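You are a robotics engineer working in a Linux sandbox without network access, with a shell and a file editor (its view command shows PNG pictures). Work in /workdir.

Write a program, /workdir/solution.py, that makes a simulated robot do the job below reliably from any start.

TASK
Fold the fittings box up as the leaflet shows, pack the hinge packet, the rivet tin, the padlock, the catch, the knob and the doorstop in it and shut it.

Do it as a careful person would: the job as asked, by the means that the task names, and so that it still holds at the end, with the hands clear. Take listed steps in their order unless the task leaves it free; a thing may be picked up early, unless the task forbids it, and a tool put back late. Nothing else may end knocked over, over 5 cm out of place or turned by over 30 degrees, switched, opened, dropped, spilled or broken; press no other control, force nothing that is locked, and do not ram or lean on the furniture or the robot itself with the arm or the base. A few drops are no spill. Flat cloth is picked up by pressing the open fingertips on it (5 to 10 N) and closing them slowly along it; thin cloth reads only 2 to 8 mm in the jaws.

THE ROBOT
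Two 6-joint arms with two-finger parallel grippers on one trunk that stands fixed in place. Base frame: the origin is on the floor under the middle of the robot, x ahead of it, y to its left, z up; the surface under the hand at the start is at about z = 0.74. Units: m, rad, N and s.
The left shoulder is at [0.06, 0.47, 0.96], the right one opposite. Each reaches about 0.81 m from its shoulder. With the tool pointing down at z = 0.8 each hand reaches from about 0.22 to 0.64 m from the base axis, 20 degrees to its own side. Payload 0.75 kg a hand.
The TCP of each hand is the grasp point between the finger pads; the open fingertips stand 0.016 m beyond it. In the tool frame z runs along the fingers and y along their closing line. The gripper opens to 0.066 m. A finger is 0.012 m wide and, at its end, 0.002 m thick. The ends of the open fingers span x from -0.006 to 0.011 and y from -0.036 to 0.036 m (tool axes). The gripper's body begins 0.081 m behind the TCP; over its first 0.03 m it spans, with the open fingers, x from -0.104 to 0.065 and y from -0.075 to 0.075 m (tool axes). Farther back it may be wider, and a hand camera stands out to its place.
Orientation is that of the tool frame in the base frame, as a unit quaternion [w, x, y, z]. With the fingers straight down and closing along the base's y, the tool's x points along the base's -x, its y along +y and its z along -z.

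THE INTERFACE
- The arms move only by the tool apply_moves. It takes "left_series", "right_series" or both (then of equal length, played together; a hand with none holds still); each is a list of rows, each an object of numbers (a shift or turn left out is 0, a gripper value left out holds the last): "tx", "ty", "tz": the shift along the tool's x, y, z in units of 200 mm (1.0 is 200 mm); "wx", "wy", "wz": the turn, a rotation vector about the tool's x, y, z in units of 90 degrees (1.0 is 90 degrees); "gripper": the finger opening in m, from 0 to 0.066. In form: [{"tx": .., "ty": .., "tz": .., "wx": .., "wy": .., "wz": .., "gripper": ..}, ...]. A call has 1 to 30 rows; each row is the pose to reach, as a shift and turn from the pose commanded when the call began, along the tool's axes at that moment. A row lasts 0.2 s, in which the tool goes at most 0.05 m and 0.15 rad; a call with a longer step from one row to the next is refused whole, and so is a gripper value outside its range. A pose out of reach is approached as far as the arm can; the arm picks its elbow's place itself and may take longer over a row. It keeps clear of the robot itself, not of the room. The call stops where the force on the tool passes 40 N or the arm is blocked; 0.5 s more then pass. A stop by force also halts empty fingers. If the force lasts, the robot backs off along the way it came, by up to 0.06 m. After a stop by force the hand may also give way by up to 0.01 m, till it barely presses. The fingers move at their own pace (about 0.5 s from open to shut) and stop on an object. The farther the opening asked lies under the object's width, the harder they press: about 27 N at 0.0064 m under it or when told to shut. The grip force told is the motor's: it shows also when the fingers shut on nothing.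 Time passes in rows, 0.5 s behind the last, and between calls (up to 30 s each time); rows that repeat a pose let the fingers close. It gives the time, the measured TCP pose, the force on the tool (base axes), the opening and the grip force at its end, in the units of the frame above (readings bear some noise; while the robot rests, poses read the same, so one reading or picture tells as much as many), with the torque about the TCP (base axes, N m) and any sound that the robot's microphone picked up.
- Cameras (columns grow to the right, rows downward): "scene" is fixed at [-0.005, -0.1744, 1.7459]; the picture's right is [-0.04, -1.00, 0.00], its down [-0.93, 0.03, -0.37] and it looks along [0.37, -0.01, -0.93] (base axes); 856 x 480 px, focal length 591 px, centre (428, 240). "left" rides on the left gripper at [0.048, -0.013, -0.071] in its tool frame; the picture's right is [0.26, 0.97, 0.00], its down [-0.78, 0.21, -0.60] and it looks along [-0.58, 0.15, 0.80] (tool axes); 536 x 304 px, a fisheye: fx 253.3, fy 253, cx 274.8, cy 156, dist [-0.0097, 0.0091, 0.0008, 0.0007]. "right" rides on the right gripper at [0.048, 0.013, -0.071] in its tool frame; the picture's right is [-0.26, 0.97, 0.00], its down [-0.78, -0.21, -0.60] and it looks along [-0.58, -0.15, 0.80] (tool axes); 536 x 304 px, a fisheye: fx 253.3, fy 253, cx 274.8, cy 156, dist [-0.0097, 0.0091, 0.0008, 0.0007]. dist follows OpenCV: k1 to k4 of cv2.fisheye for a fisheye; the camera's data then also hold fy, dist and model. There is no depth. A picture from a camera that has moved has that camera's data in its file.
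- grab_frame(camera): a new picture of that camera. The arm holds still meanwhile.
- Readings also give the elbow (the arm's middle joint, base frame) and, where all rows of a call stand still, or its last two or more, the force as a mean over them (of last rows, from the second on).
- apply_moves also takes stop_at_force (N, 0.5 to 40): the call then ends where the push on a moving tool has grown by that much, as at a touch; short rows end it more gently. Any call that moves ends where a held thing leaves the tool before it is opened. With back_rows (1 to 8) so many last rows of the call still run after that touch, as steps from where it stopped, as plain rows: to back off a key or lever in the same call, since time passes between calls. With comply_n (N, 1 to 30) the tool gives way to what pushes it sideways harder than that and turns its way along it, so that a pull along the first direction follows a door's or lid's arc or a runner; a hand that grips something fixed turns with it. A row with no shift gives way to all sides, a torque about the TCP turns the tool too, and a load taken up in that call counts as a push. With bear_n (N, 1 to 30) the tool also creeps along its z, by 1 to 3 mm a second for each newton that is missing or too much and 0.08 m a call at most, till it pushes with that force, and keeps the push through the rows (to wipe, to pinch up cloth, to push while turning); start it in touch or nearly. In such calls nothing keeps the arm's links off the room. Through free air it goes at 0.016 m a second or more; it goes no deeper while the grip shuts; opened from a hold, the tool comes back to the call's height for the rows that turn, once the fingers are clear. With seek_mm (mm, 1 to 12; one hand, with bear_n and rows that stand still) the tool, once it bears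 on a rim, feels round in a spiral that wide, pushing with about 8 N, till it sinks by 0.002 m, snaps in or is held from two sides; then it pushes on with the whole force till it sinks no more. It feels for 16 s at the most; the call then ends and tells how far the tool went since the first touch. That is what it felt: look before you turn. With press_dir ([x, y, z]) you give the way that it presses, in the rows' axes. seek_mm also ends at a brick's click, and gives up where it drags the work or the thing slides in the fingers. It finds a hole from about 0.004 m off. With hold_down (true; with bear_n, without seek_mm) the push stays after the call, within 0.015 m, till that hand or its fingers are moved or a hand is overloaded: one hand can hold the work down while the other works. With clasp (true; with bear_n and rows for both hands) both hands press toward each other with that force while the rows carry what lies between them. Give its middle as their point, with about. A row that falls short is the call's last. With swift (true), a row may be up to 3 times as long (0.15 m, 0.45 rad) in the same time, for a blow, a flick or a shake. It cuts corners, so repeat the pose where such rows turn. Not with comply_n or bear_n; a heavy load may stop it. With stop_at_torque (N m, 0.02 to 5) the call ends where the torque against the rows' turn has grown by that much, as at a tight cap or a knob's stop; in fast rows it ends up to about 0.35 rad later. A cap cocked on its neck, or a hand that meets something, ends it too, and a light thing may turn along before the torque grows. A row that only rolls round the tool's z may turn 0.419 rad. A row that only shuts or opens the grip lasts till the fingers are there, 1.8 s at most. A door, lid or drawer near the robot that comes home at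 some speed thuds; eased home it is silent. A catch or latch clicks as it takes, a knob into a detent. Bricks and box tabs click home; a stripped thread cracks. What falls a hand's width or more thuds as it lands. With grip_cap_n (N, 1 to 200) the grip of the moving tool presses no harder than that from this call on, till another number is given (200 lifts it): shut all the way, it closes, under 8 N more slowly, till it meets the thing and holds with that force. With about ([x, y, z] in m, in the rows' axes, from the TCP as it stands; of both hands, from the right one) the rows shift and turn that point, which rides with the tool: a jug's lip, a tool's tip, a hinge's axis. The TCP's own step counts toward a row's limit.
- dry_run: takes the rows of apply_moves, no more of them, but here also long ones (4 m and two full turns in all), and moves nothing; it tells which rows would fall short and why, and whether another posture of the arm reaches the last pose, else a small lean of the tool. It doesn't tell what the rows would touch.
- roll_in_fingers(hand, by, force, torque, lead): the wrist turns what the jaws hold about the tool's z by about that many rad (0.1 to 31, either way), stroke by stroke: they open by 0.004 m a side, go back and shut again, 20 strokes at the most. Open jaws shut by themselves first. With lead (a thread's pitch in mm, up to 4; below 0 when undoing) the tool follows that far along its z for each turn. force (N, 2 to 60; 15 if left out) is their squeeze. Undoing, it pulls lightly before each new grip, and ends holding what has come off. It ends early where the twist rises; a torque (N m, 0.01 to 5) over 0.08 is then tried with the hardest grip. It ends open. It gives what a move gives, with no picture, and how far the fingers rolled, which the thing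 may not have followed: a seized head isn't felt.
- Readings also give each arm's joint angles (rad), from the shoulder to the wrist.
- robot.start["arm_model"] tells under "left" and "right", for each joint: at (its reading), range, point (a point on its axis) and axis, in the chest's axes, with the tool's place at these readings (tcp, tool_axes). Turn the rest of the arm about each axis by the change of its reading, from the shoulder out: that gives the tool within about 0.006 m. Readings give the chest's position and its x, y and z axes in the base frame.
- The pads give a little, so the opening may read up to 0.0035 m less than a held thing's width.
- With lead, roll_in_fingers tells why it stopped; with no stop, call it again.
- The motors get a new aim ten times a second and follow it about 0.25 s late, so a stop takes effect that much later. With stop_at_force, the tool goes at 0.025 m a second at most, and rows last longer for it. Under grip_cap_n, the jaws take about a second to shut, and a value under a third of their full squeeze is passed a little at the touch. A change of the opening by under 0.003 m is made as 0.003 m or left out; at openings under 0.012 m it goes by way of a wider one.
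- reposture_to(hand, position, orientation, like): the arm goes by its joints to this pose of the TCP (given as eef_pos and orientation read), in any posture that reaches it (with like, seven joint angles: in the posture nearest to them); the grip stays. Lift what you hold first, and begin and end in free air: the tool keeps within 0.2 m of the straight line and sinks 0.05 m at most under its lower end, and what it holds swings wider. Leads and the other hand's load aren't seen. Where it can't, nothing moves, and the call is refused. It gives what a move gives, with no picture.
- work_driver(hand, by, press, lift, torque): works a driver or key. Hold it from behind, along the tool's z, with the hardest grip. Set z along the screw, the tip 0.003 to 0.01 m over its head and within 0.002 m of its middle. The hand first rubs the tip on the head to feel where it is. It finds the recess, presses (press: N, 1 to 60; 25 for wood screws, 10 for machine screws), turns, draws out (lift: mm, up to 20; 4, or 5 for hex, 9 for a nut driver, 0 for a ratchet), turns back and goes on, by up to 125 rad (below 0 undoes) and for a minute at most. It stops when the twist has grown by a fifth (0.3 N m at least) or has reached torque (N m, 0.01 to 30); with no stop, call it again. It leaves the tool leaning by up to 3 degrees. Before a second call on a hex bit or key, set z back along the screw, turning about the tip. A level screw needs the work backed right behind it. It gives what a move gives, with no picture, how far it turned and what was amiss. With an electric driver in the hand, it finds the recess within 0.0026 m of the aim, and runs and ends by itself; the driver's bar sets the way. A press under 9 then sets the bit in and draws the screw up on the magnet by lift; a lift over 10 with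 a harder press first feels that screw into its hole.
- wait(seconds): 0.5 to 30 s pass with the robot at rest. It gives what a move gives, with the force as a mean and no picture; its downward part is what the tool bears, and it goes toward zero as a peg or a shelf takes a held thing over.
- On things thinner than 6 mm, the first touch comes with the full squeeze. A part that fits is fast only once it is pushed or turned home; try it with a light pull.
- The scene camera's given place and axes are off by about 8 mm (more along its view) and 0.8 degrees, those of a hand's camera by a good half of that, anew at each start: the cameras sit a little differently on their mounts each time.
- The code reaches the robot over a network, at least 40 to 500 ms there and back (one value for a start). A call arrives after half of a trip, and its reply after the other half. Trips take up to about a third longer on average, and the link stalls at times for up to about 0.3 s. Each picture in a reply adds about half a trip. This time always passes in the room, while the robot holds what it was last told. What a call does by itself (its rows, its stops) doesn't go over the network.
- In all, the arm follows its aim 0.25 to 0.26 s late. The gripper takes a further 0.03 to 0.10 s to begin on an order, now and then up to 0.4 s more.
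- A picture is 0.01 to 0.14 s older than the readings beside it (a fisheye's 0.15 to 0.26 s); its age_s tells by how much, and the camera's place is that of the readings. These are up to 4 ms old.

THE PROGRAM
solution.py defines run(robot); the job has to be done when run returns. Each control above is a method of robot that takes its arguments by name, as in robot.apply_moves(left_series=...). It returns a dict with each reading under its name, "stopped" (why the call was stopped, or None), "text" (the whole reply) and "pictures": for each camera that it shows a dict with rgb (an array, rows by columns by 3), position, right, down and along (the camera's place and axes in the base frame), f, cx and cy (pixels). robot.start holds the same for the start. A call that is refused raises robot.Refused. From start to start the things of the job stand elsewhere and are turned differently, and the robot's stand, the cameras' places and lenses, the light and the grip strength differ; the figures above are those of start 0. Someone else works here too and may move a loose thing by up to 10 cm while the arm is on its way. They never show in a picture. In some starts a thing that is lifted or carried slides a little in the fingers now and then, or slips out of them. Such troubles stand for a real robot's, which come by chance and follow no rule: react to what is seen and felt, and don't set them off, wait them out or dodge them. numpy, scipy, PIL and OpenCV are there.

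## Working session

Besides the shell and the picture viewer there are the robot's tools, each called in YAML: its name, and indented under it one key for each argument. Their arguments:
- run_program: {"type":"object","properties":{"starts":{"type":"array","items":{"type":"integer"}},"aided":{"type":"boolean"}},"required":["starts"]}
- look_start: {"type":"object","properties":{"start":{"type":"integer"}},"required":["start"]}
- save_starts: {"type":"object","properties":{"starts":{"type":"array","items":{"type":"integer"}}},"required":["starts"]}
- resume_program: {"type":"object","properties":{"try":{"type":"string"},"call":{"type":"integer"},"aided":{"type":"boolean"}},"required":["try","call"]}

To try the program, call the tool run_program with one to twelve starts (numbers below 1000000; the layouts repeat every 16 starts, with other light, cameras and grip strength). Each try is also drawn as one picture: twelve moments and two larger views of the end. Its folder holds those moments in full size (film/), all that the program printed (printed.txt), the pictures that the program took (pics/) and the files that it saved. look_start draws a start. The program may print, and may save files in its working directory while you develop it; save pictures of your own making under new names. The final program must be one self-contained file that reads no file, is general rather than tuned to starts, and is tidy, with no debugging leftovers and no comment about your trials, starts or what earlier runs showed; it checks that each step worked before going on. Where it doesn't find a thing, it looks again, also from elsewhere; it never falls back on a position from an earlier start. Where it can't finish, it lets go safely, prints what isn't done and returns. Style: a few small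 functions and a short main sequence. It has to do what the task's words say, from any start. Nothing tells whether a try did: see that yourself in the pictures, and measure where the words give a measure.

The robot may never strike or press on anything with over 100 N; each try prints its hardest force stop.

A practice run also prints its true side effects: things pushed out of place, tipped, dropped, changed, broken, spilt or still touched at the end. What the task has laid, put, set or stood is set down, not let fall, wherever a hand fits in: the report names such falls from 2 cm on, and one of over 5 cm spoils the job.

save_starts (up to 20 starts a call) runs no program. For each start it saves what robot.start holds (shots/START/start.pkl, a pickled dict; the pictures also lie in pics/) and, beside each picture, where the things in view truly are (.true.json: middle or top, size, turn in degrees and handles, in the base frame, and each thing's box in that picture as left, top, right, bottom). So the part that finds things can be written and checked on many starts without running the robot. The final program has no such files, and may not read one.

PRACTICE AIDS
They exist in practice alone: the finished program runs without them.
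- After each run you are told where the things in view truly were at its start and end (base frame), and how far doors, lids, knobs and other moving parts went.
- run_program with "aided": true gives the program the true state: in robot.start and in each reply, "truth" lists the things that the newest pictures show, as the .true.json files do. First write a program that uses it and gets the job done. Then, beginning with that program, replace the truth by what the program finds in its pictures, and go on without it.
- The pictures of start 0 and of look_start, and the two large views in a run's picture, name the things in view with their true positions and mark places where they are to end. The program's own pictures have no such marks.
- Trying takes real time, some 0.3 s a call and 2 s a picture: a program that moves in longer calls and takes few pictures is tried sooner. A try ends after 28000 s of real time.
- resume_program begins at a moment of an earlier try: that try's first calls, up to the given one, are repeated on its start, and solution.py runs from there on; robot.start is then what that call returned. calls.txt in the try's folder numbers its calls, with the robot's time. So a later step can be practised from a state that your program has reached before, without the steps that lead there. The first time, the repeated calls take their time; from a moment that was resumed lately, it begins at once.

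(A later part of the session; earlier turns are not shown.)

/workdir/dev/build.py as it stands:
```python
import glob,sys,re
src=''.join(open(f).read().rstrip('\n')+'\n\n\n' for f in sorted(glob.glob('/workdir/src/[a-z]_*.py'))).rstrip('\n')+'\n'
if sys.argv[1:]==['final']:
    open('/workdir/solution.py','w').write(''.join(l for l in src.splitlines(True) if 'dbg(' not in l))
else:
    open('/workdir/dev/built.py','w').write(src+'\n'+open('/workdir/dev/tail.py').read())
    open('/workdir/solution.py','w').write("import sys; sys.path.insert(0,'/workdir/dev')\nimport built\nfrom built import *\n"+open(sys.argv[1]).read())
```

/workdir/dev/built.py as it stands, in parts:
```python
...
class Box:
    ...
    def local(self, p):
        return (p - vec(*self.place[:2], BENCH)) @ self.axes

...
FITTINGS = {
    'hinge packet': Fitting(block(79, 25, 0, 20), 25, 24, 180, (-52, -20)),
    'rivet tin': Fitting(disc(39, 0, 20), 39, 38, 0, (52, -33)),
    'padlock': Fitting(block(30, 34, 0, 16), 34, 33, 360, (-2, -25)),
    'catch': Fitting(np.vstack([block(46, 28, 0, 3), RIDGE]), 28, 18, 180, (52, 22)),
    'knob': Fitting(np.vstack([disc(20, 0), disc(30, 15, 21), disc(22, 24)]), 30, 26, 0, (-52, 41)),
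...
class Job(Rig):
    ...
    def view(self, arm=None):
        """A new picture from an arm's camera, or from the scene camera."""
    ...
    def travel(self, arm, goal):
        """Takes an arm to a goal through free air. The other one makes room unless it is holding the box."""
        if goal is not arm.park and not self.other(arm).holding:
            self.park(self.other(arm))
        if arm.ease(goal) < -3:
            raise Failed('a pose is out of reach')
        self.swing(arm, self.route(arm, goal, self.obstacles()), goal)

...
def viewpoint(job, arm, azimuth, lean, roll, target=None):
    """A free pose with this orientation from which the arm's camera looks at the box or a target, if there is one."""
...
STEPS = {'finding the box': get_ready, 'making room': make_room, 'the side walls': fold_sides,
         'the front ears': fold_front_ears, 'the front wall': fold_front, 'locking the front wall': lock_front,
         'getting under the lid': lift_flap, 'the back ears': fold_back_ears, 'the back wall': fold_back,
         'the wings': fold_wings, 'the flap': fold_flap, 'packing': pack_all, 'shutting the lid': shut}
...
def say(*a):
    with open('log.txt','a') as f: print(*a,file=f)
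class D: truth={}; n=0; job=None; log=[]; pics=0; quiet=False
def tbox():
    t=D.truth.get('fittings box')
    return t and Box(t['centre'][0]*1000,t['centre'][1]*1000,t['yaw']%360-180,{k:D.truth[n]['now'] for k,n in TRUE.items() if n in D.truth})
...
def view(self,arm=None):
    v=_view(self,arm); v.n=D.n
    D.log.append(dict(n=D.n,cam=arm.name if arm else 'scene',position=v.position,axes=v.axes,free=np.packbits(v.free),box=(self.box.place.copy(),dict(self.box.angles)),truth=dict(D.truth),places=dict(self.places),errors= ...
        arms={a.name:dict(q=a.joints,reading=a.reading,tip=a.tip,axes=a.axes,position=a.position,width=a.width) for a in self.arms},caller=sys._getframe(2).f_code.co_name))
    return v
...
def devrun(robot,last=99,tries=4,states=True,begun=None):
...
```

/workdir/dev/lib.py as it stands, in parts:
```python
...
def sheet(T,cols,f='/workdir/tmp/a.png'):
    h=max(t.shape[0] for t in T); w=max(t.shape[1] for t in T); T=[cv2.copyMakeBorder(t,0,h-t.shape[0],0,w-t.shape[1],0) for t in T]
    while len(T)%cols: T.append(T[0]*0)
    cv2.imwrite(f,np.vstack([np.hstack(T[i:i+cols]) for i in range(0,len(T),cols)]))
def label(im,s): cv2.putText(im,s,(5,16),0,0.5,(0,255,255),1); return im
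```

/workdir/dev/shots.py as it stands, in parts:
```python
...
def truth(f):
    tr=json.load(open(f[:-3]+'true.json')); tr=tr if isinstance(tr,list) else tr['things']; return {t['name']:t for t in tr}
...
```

View /workdir/tmp/b.png

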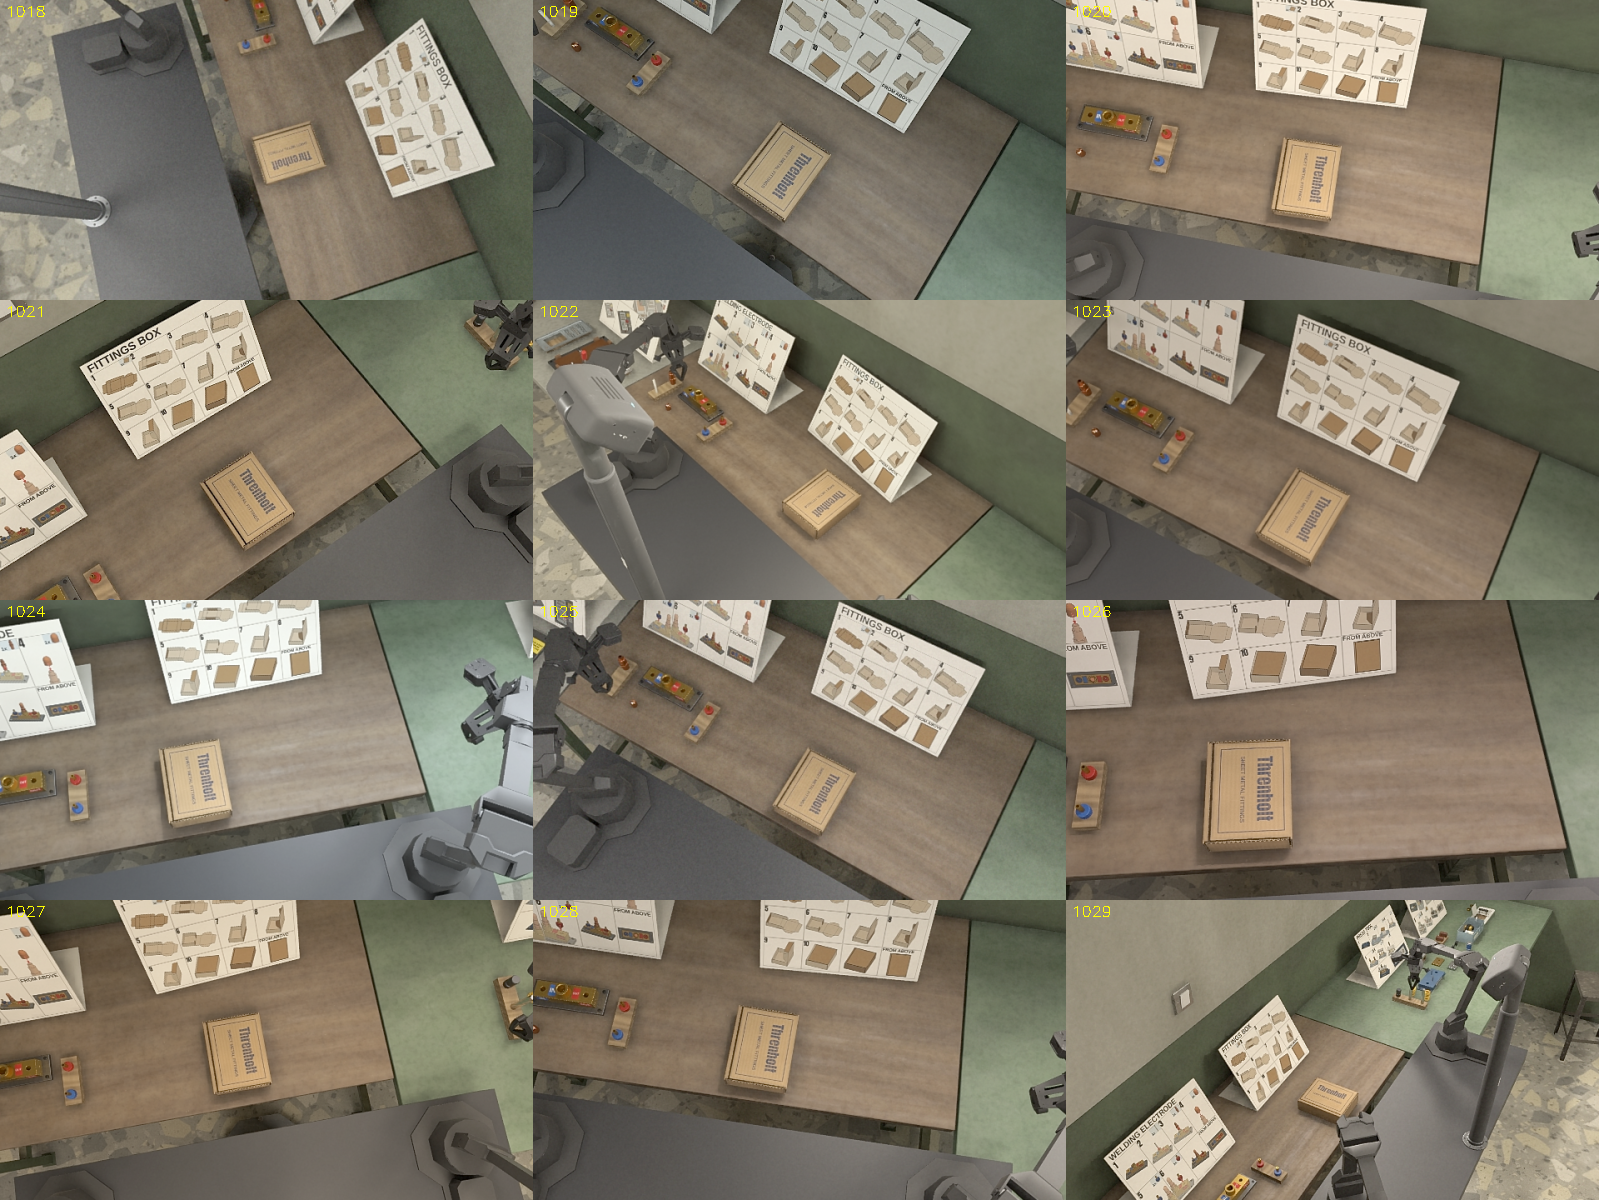

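View /workdir/tmp/a.png

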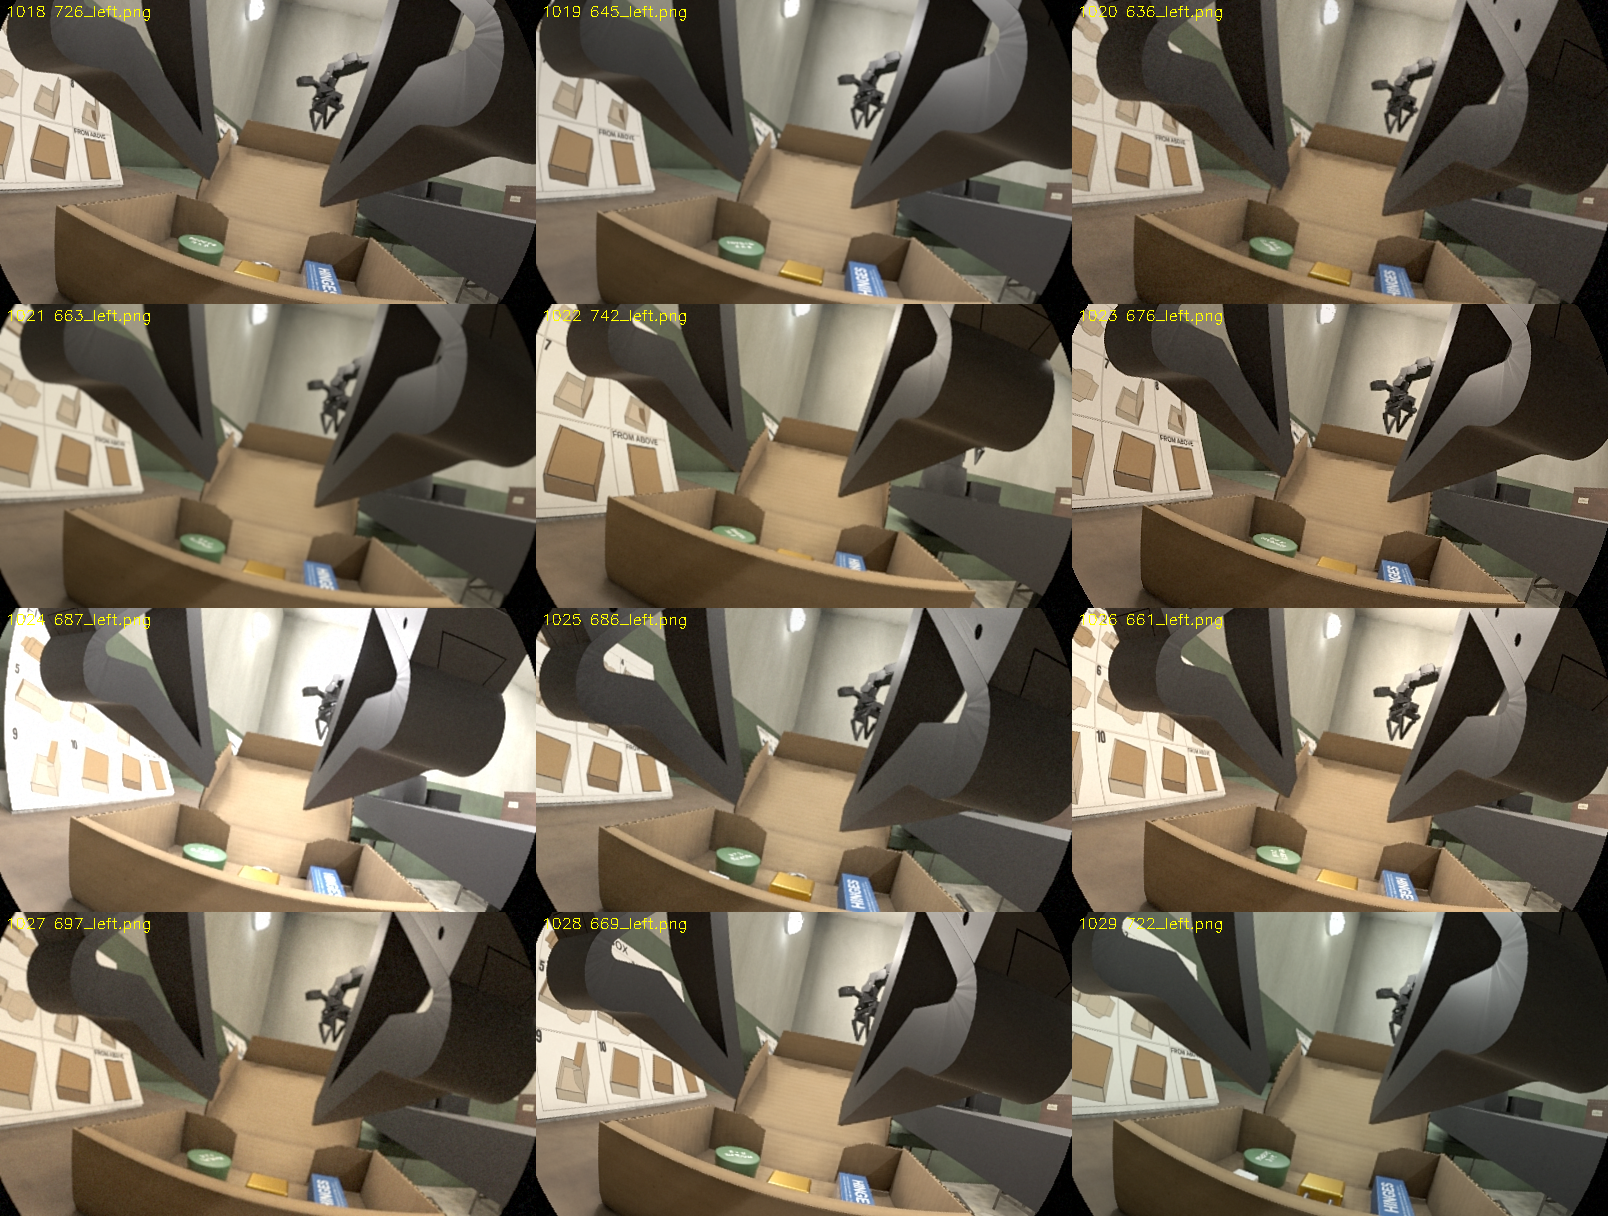

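```bash
cd /workdir/dev; cat > t37.py <<'E'
from lib import *
import sys,shutil
run=sys.argv[1]
T=[];U=[]
for d in sorted(glob.glob(f'/workdir/runs/{run}_start*')):
    fs=sorted(glob.glob(d+'/pics/*.png'),key=lambda f:int(f.split('/')[-1].split('_')[0]))
    k=max(i for i,f in enumerate(fs) if 'scene' in f)
    g=lambda f:np.clip(255*(cv2.imread(f)/255)**0.6,0,255).astype(np.uint8)
    T.append(label(cv2.rotate(g(fs[k-2]),cv2.ROTATE_180),d[-4:]+' '+fs[k-2].split('/')[-1]))
    U.append(label(cv2.rotate(g(fs[k+1]),cv2.ROTATE_180),d[-4:]+' '+fs[k+1].split('/')[-1]))
sheet(T,3); shutil.copy('/workdir/tmp/a.png','/workdir/tmp/b.png'); sheet(U,3)
E
python3 t37.py 100; ls ../runs/100_start1019/film ../runs/100_start1023/film
```

```text
../runs/100_start1019/film:
00_0s.png
01_46s.png
02_82s.png
03_130s.png
04_193s.png
05_305s.png
06_418s.png
07_576s.png
08_710s.png
09_880s.png
10_987s.png
11_1172s.png

../runs/100_start1023/film:
00_0s.png
01_51s.png
02_98s.png
03_141s.png
04_217s.png
05_324s.png
06_504s.png
07_661s.png
08_821s.png
09_945s.png
10_1145s.png
11_1323s.png
```

View /workdir/tmp/b.png

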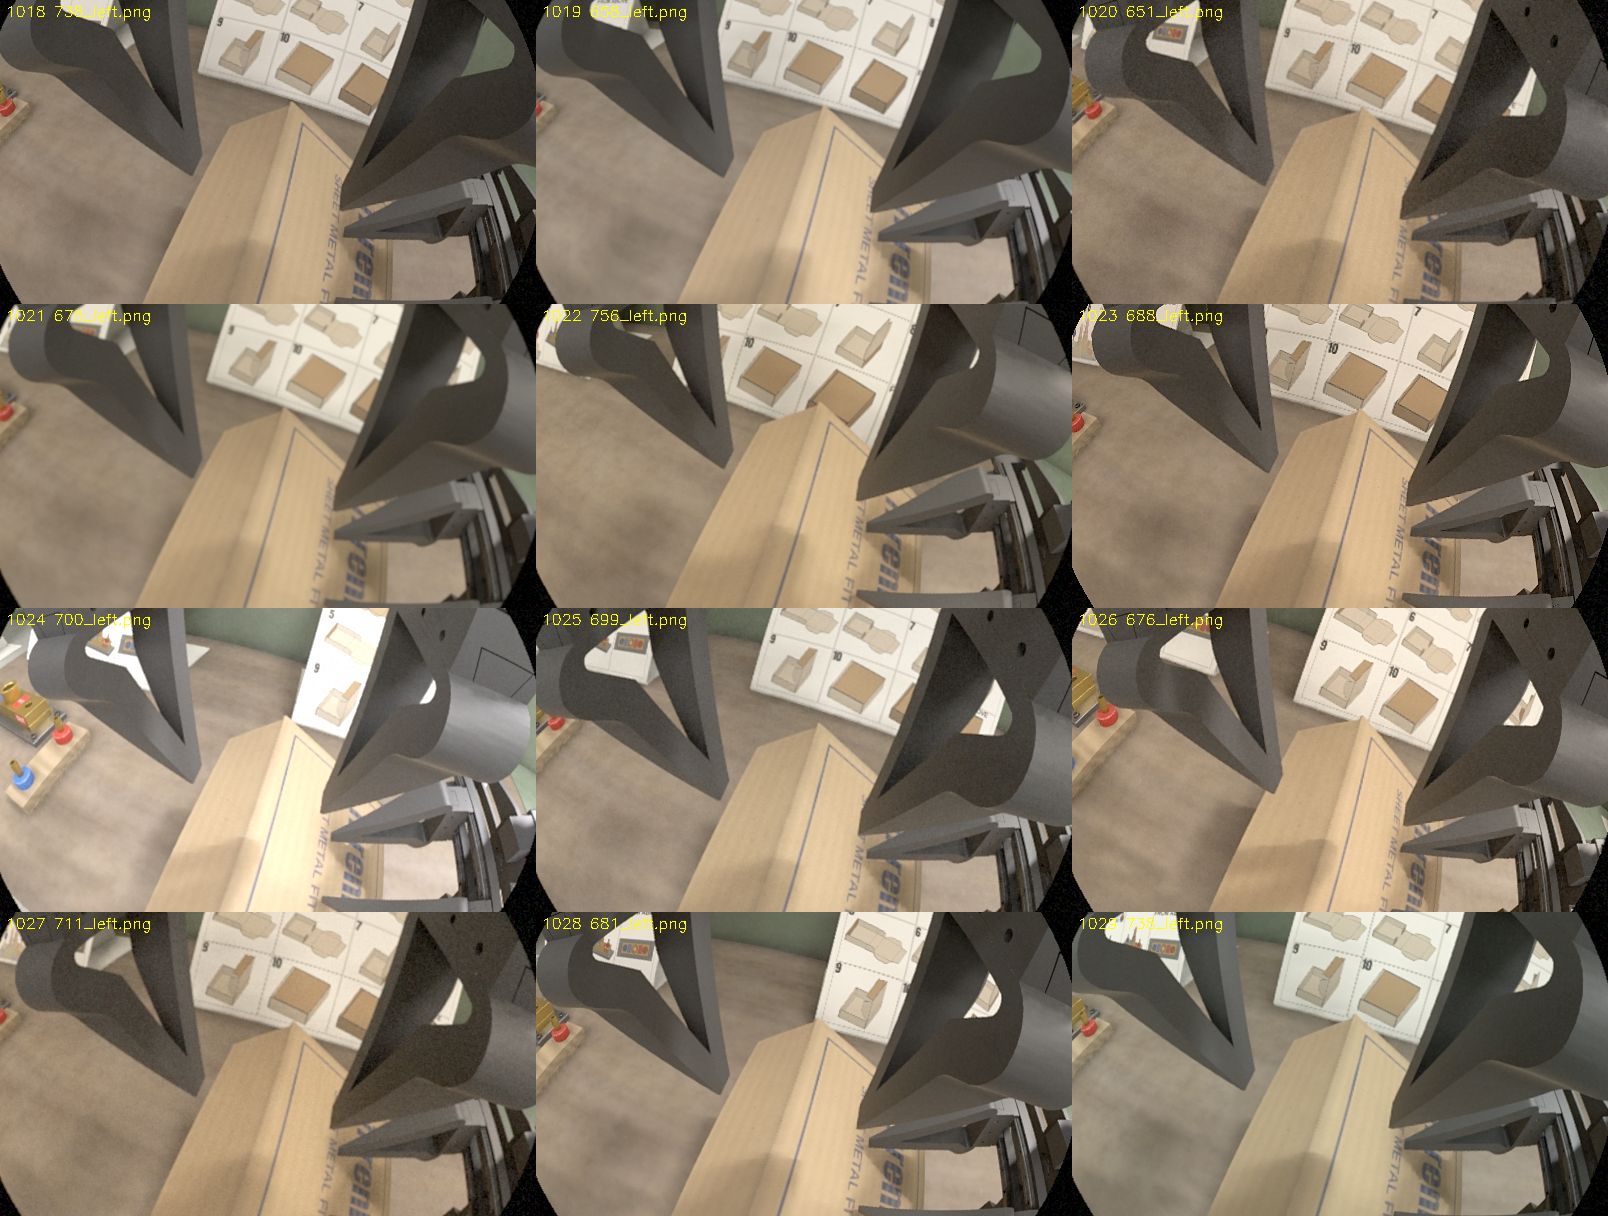

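View /workdir/tmp/a.png

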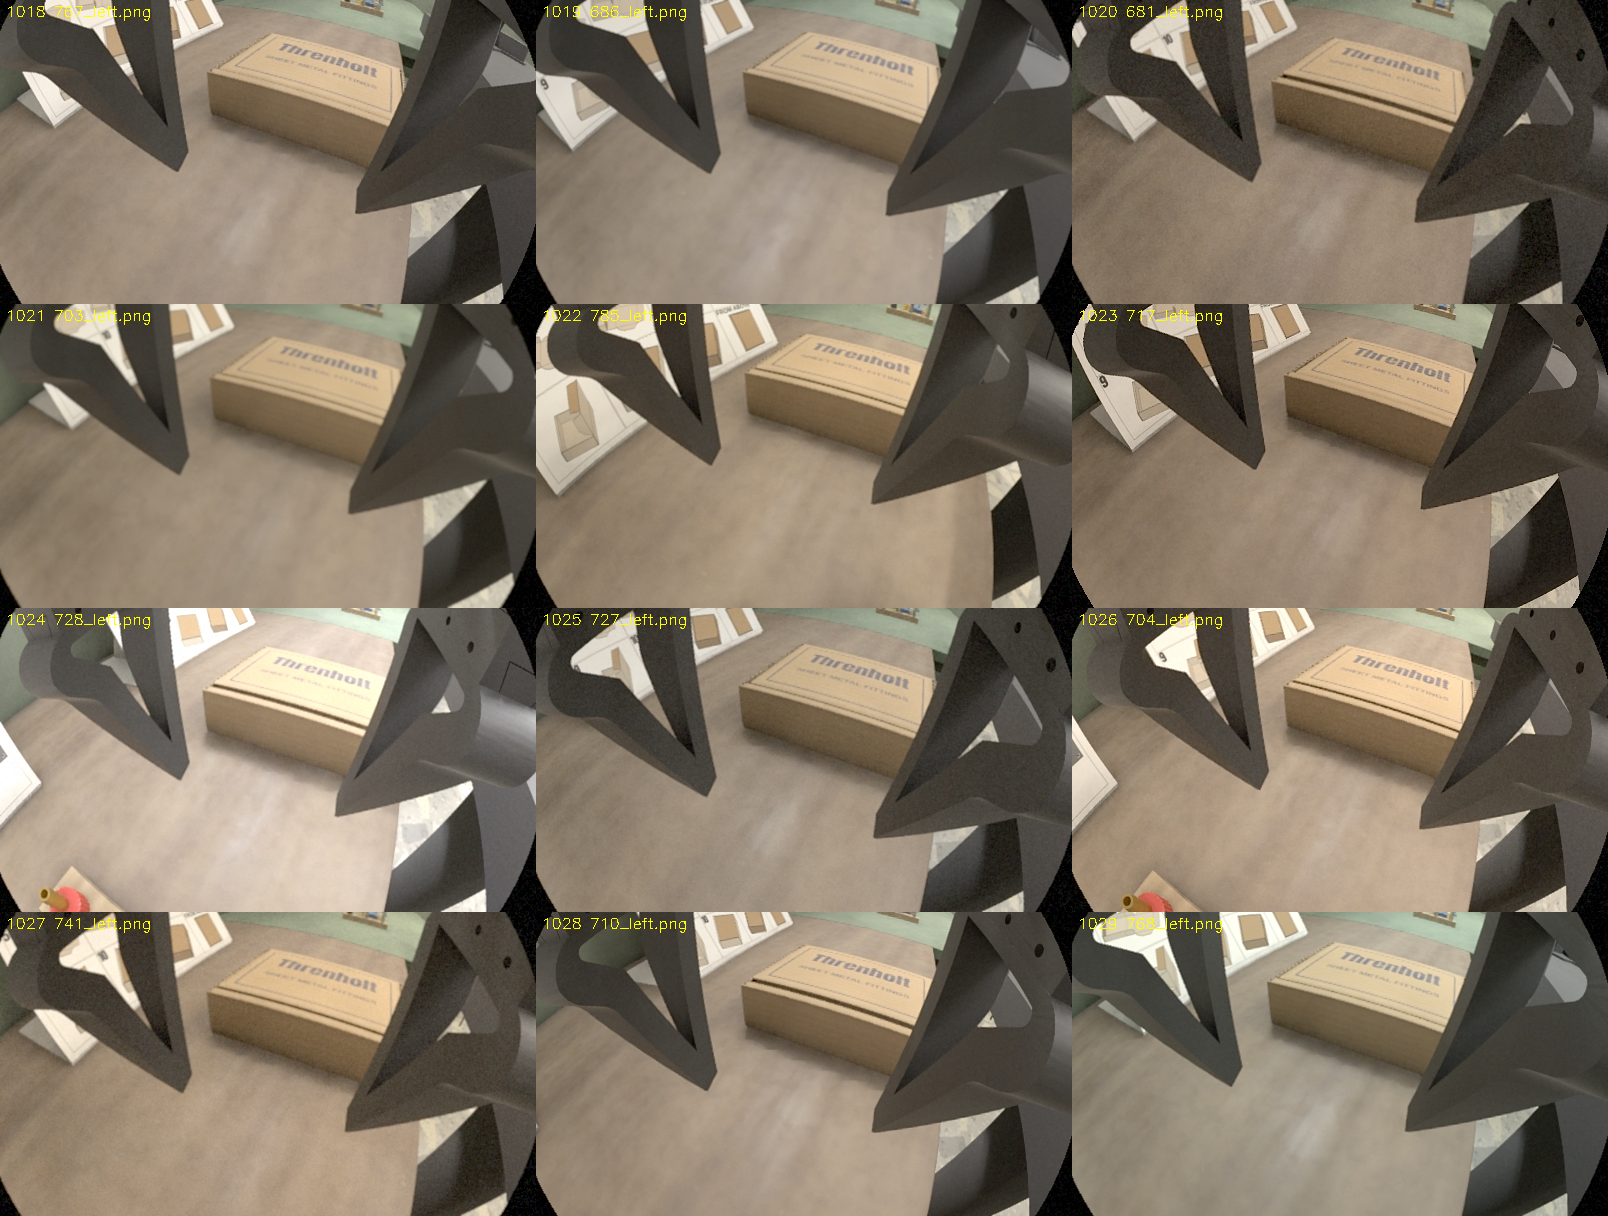

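```bash
cd /workdir; cat > dev/m6.py <<'E'
import built
_shut=built.STEPS['shutting the lid']
def shut_checked(job):
    if not getattr(job,'told_packed',0):
        job.told_packed=1
        g=viewpoint(job,job.left,0,10,0)
        if g: job.travel(job.left,g); job.view(job.left)
        job.view()
        t=built.tbox()
        for n in FITTINGS:
            d=D.truth.get(n); say('   packed',n,d and np.round(t.local(np.array(d['centre'])*1000)),d and d.get('yaw'),FITTINGS[n].spot)
    _shut(job)
built.STEPS['shutting the lid']=shut_checked
def run(robot): devrun(robot,99,tries=6)
E
python3 dev/build.py dev/m6.py; cat solution.py | head -5
```

```text
import sys; sys.path.insert(0,'/workdir/dev')
import built
from built import *
import built
_shut=built.STEPS['shutting the lid']
```

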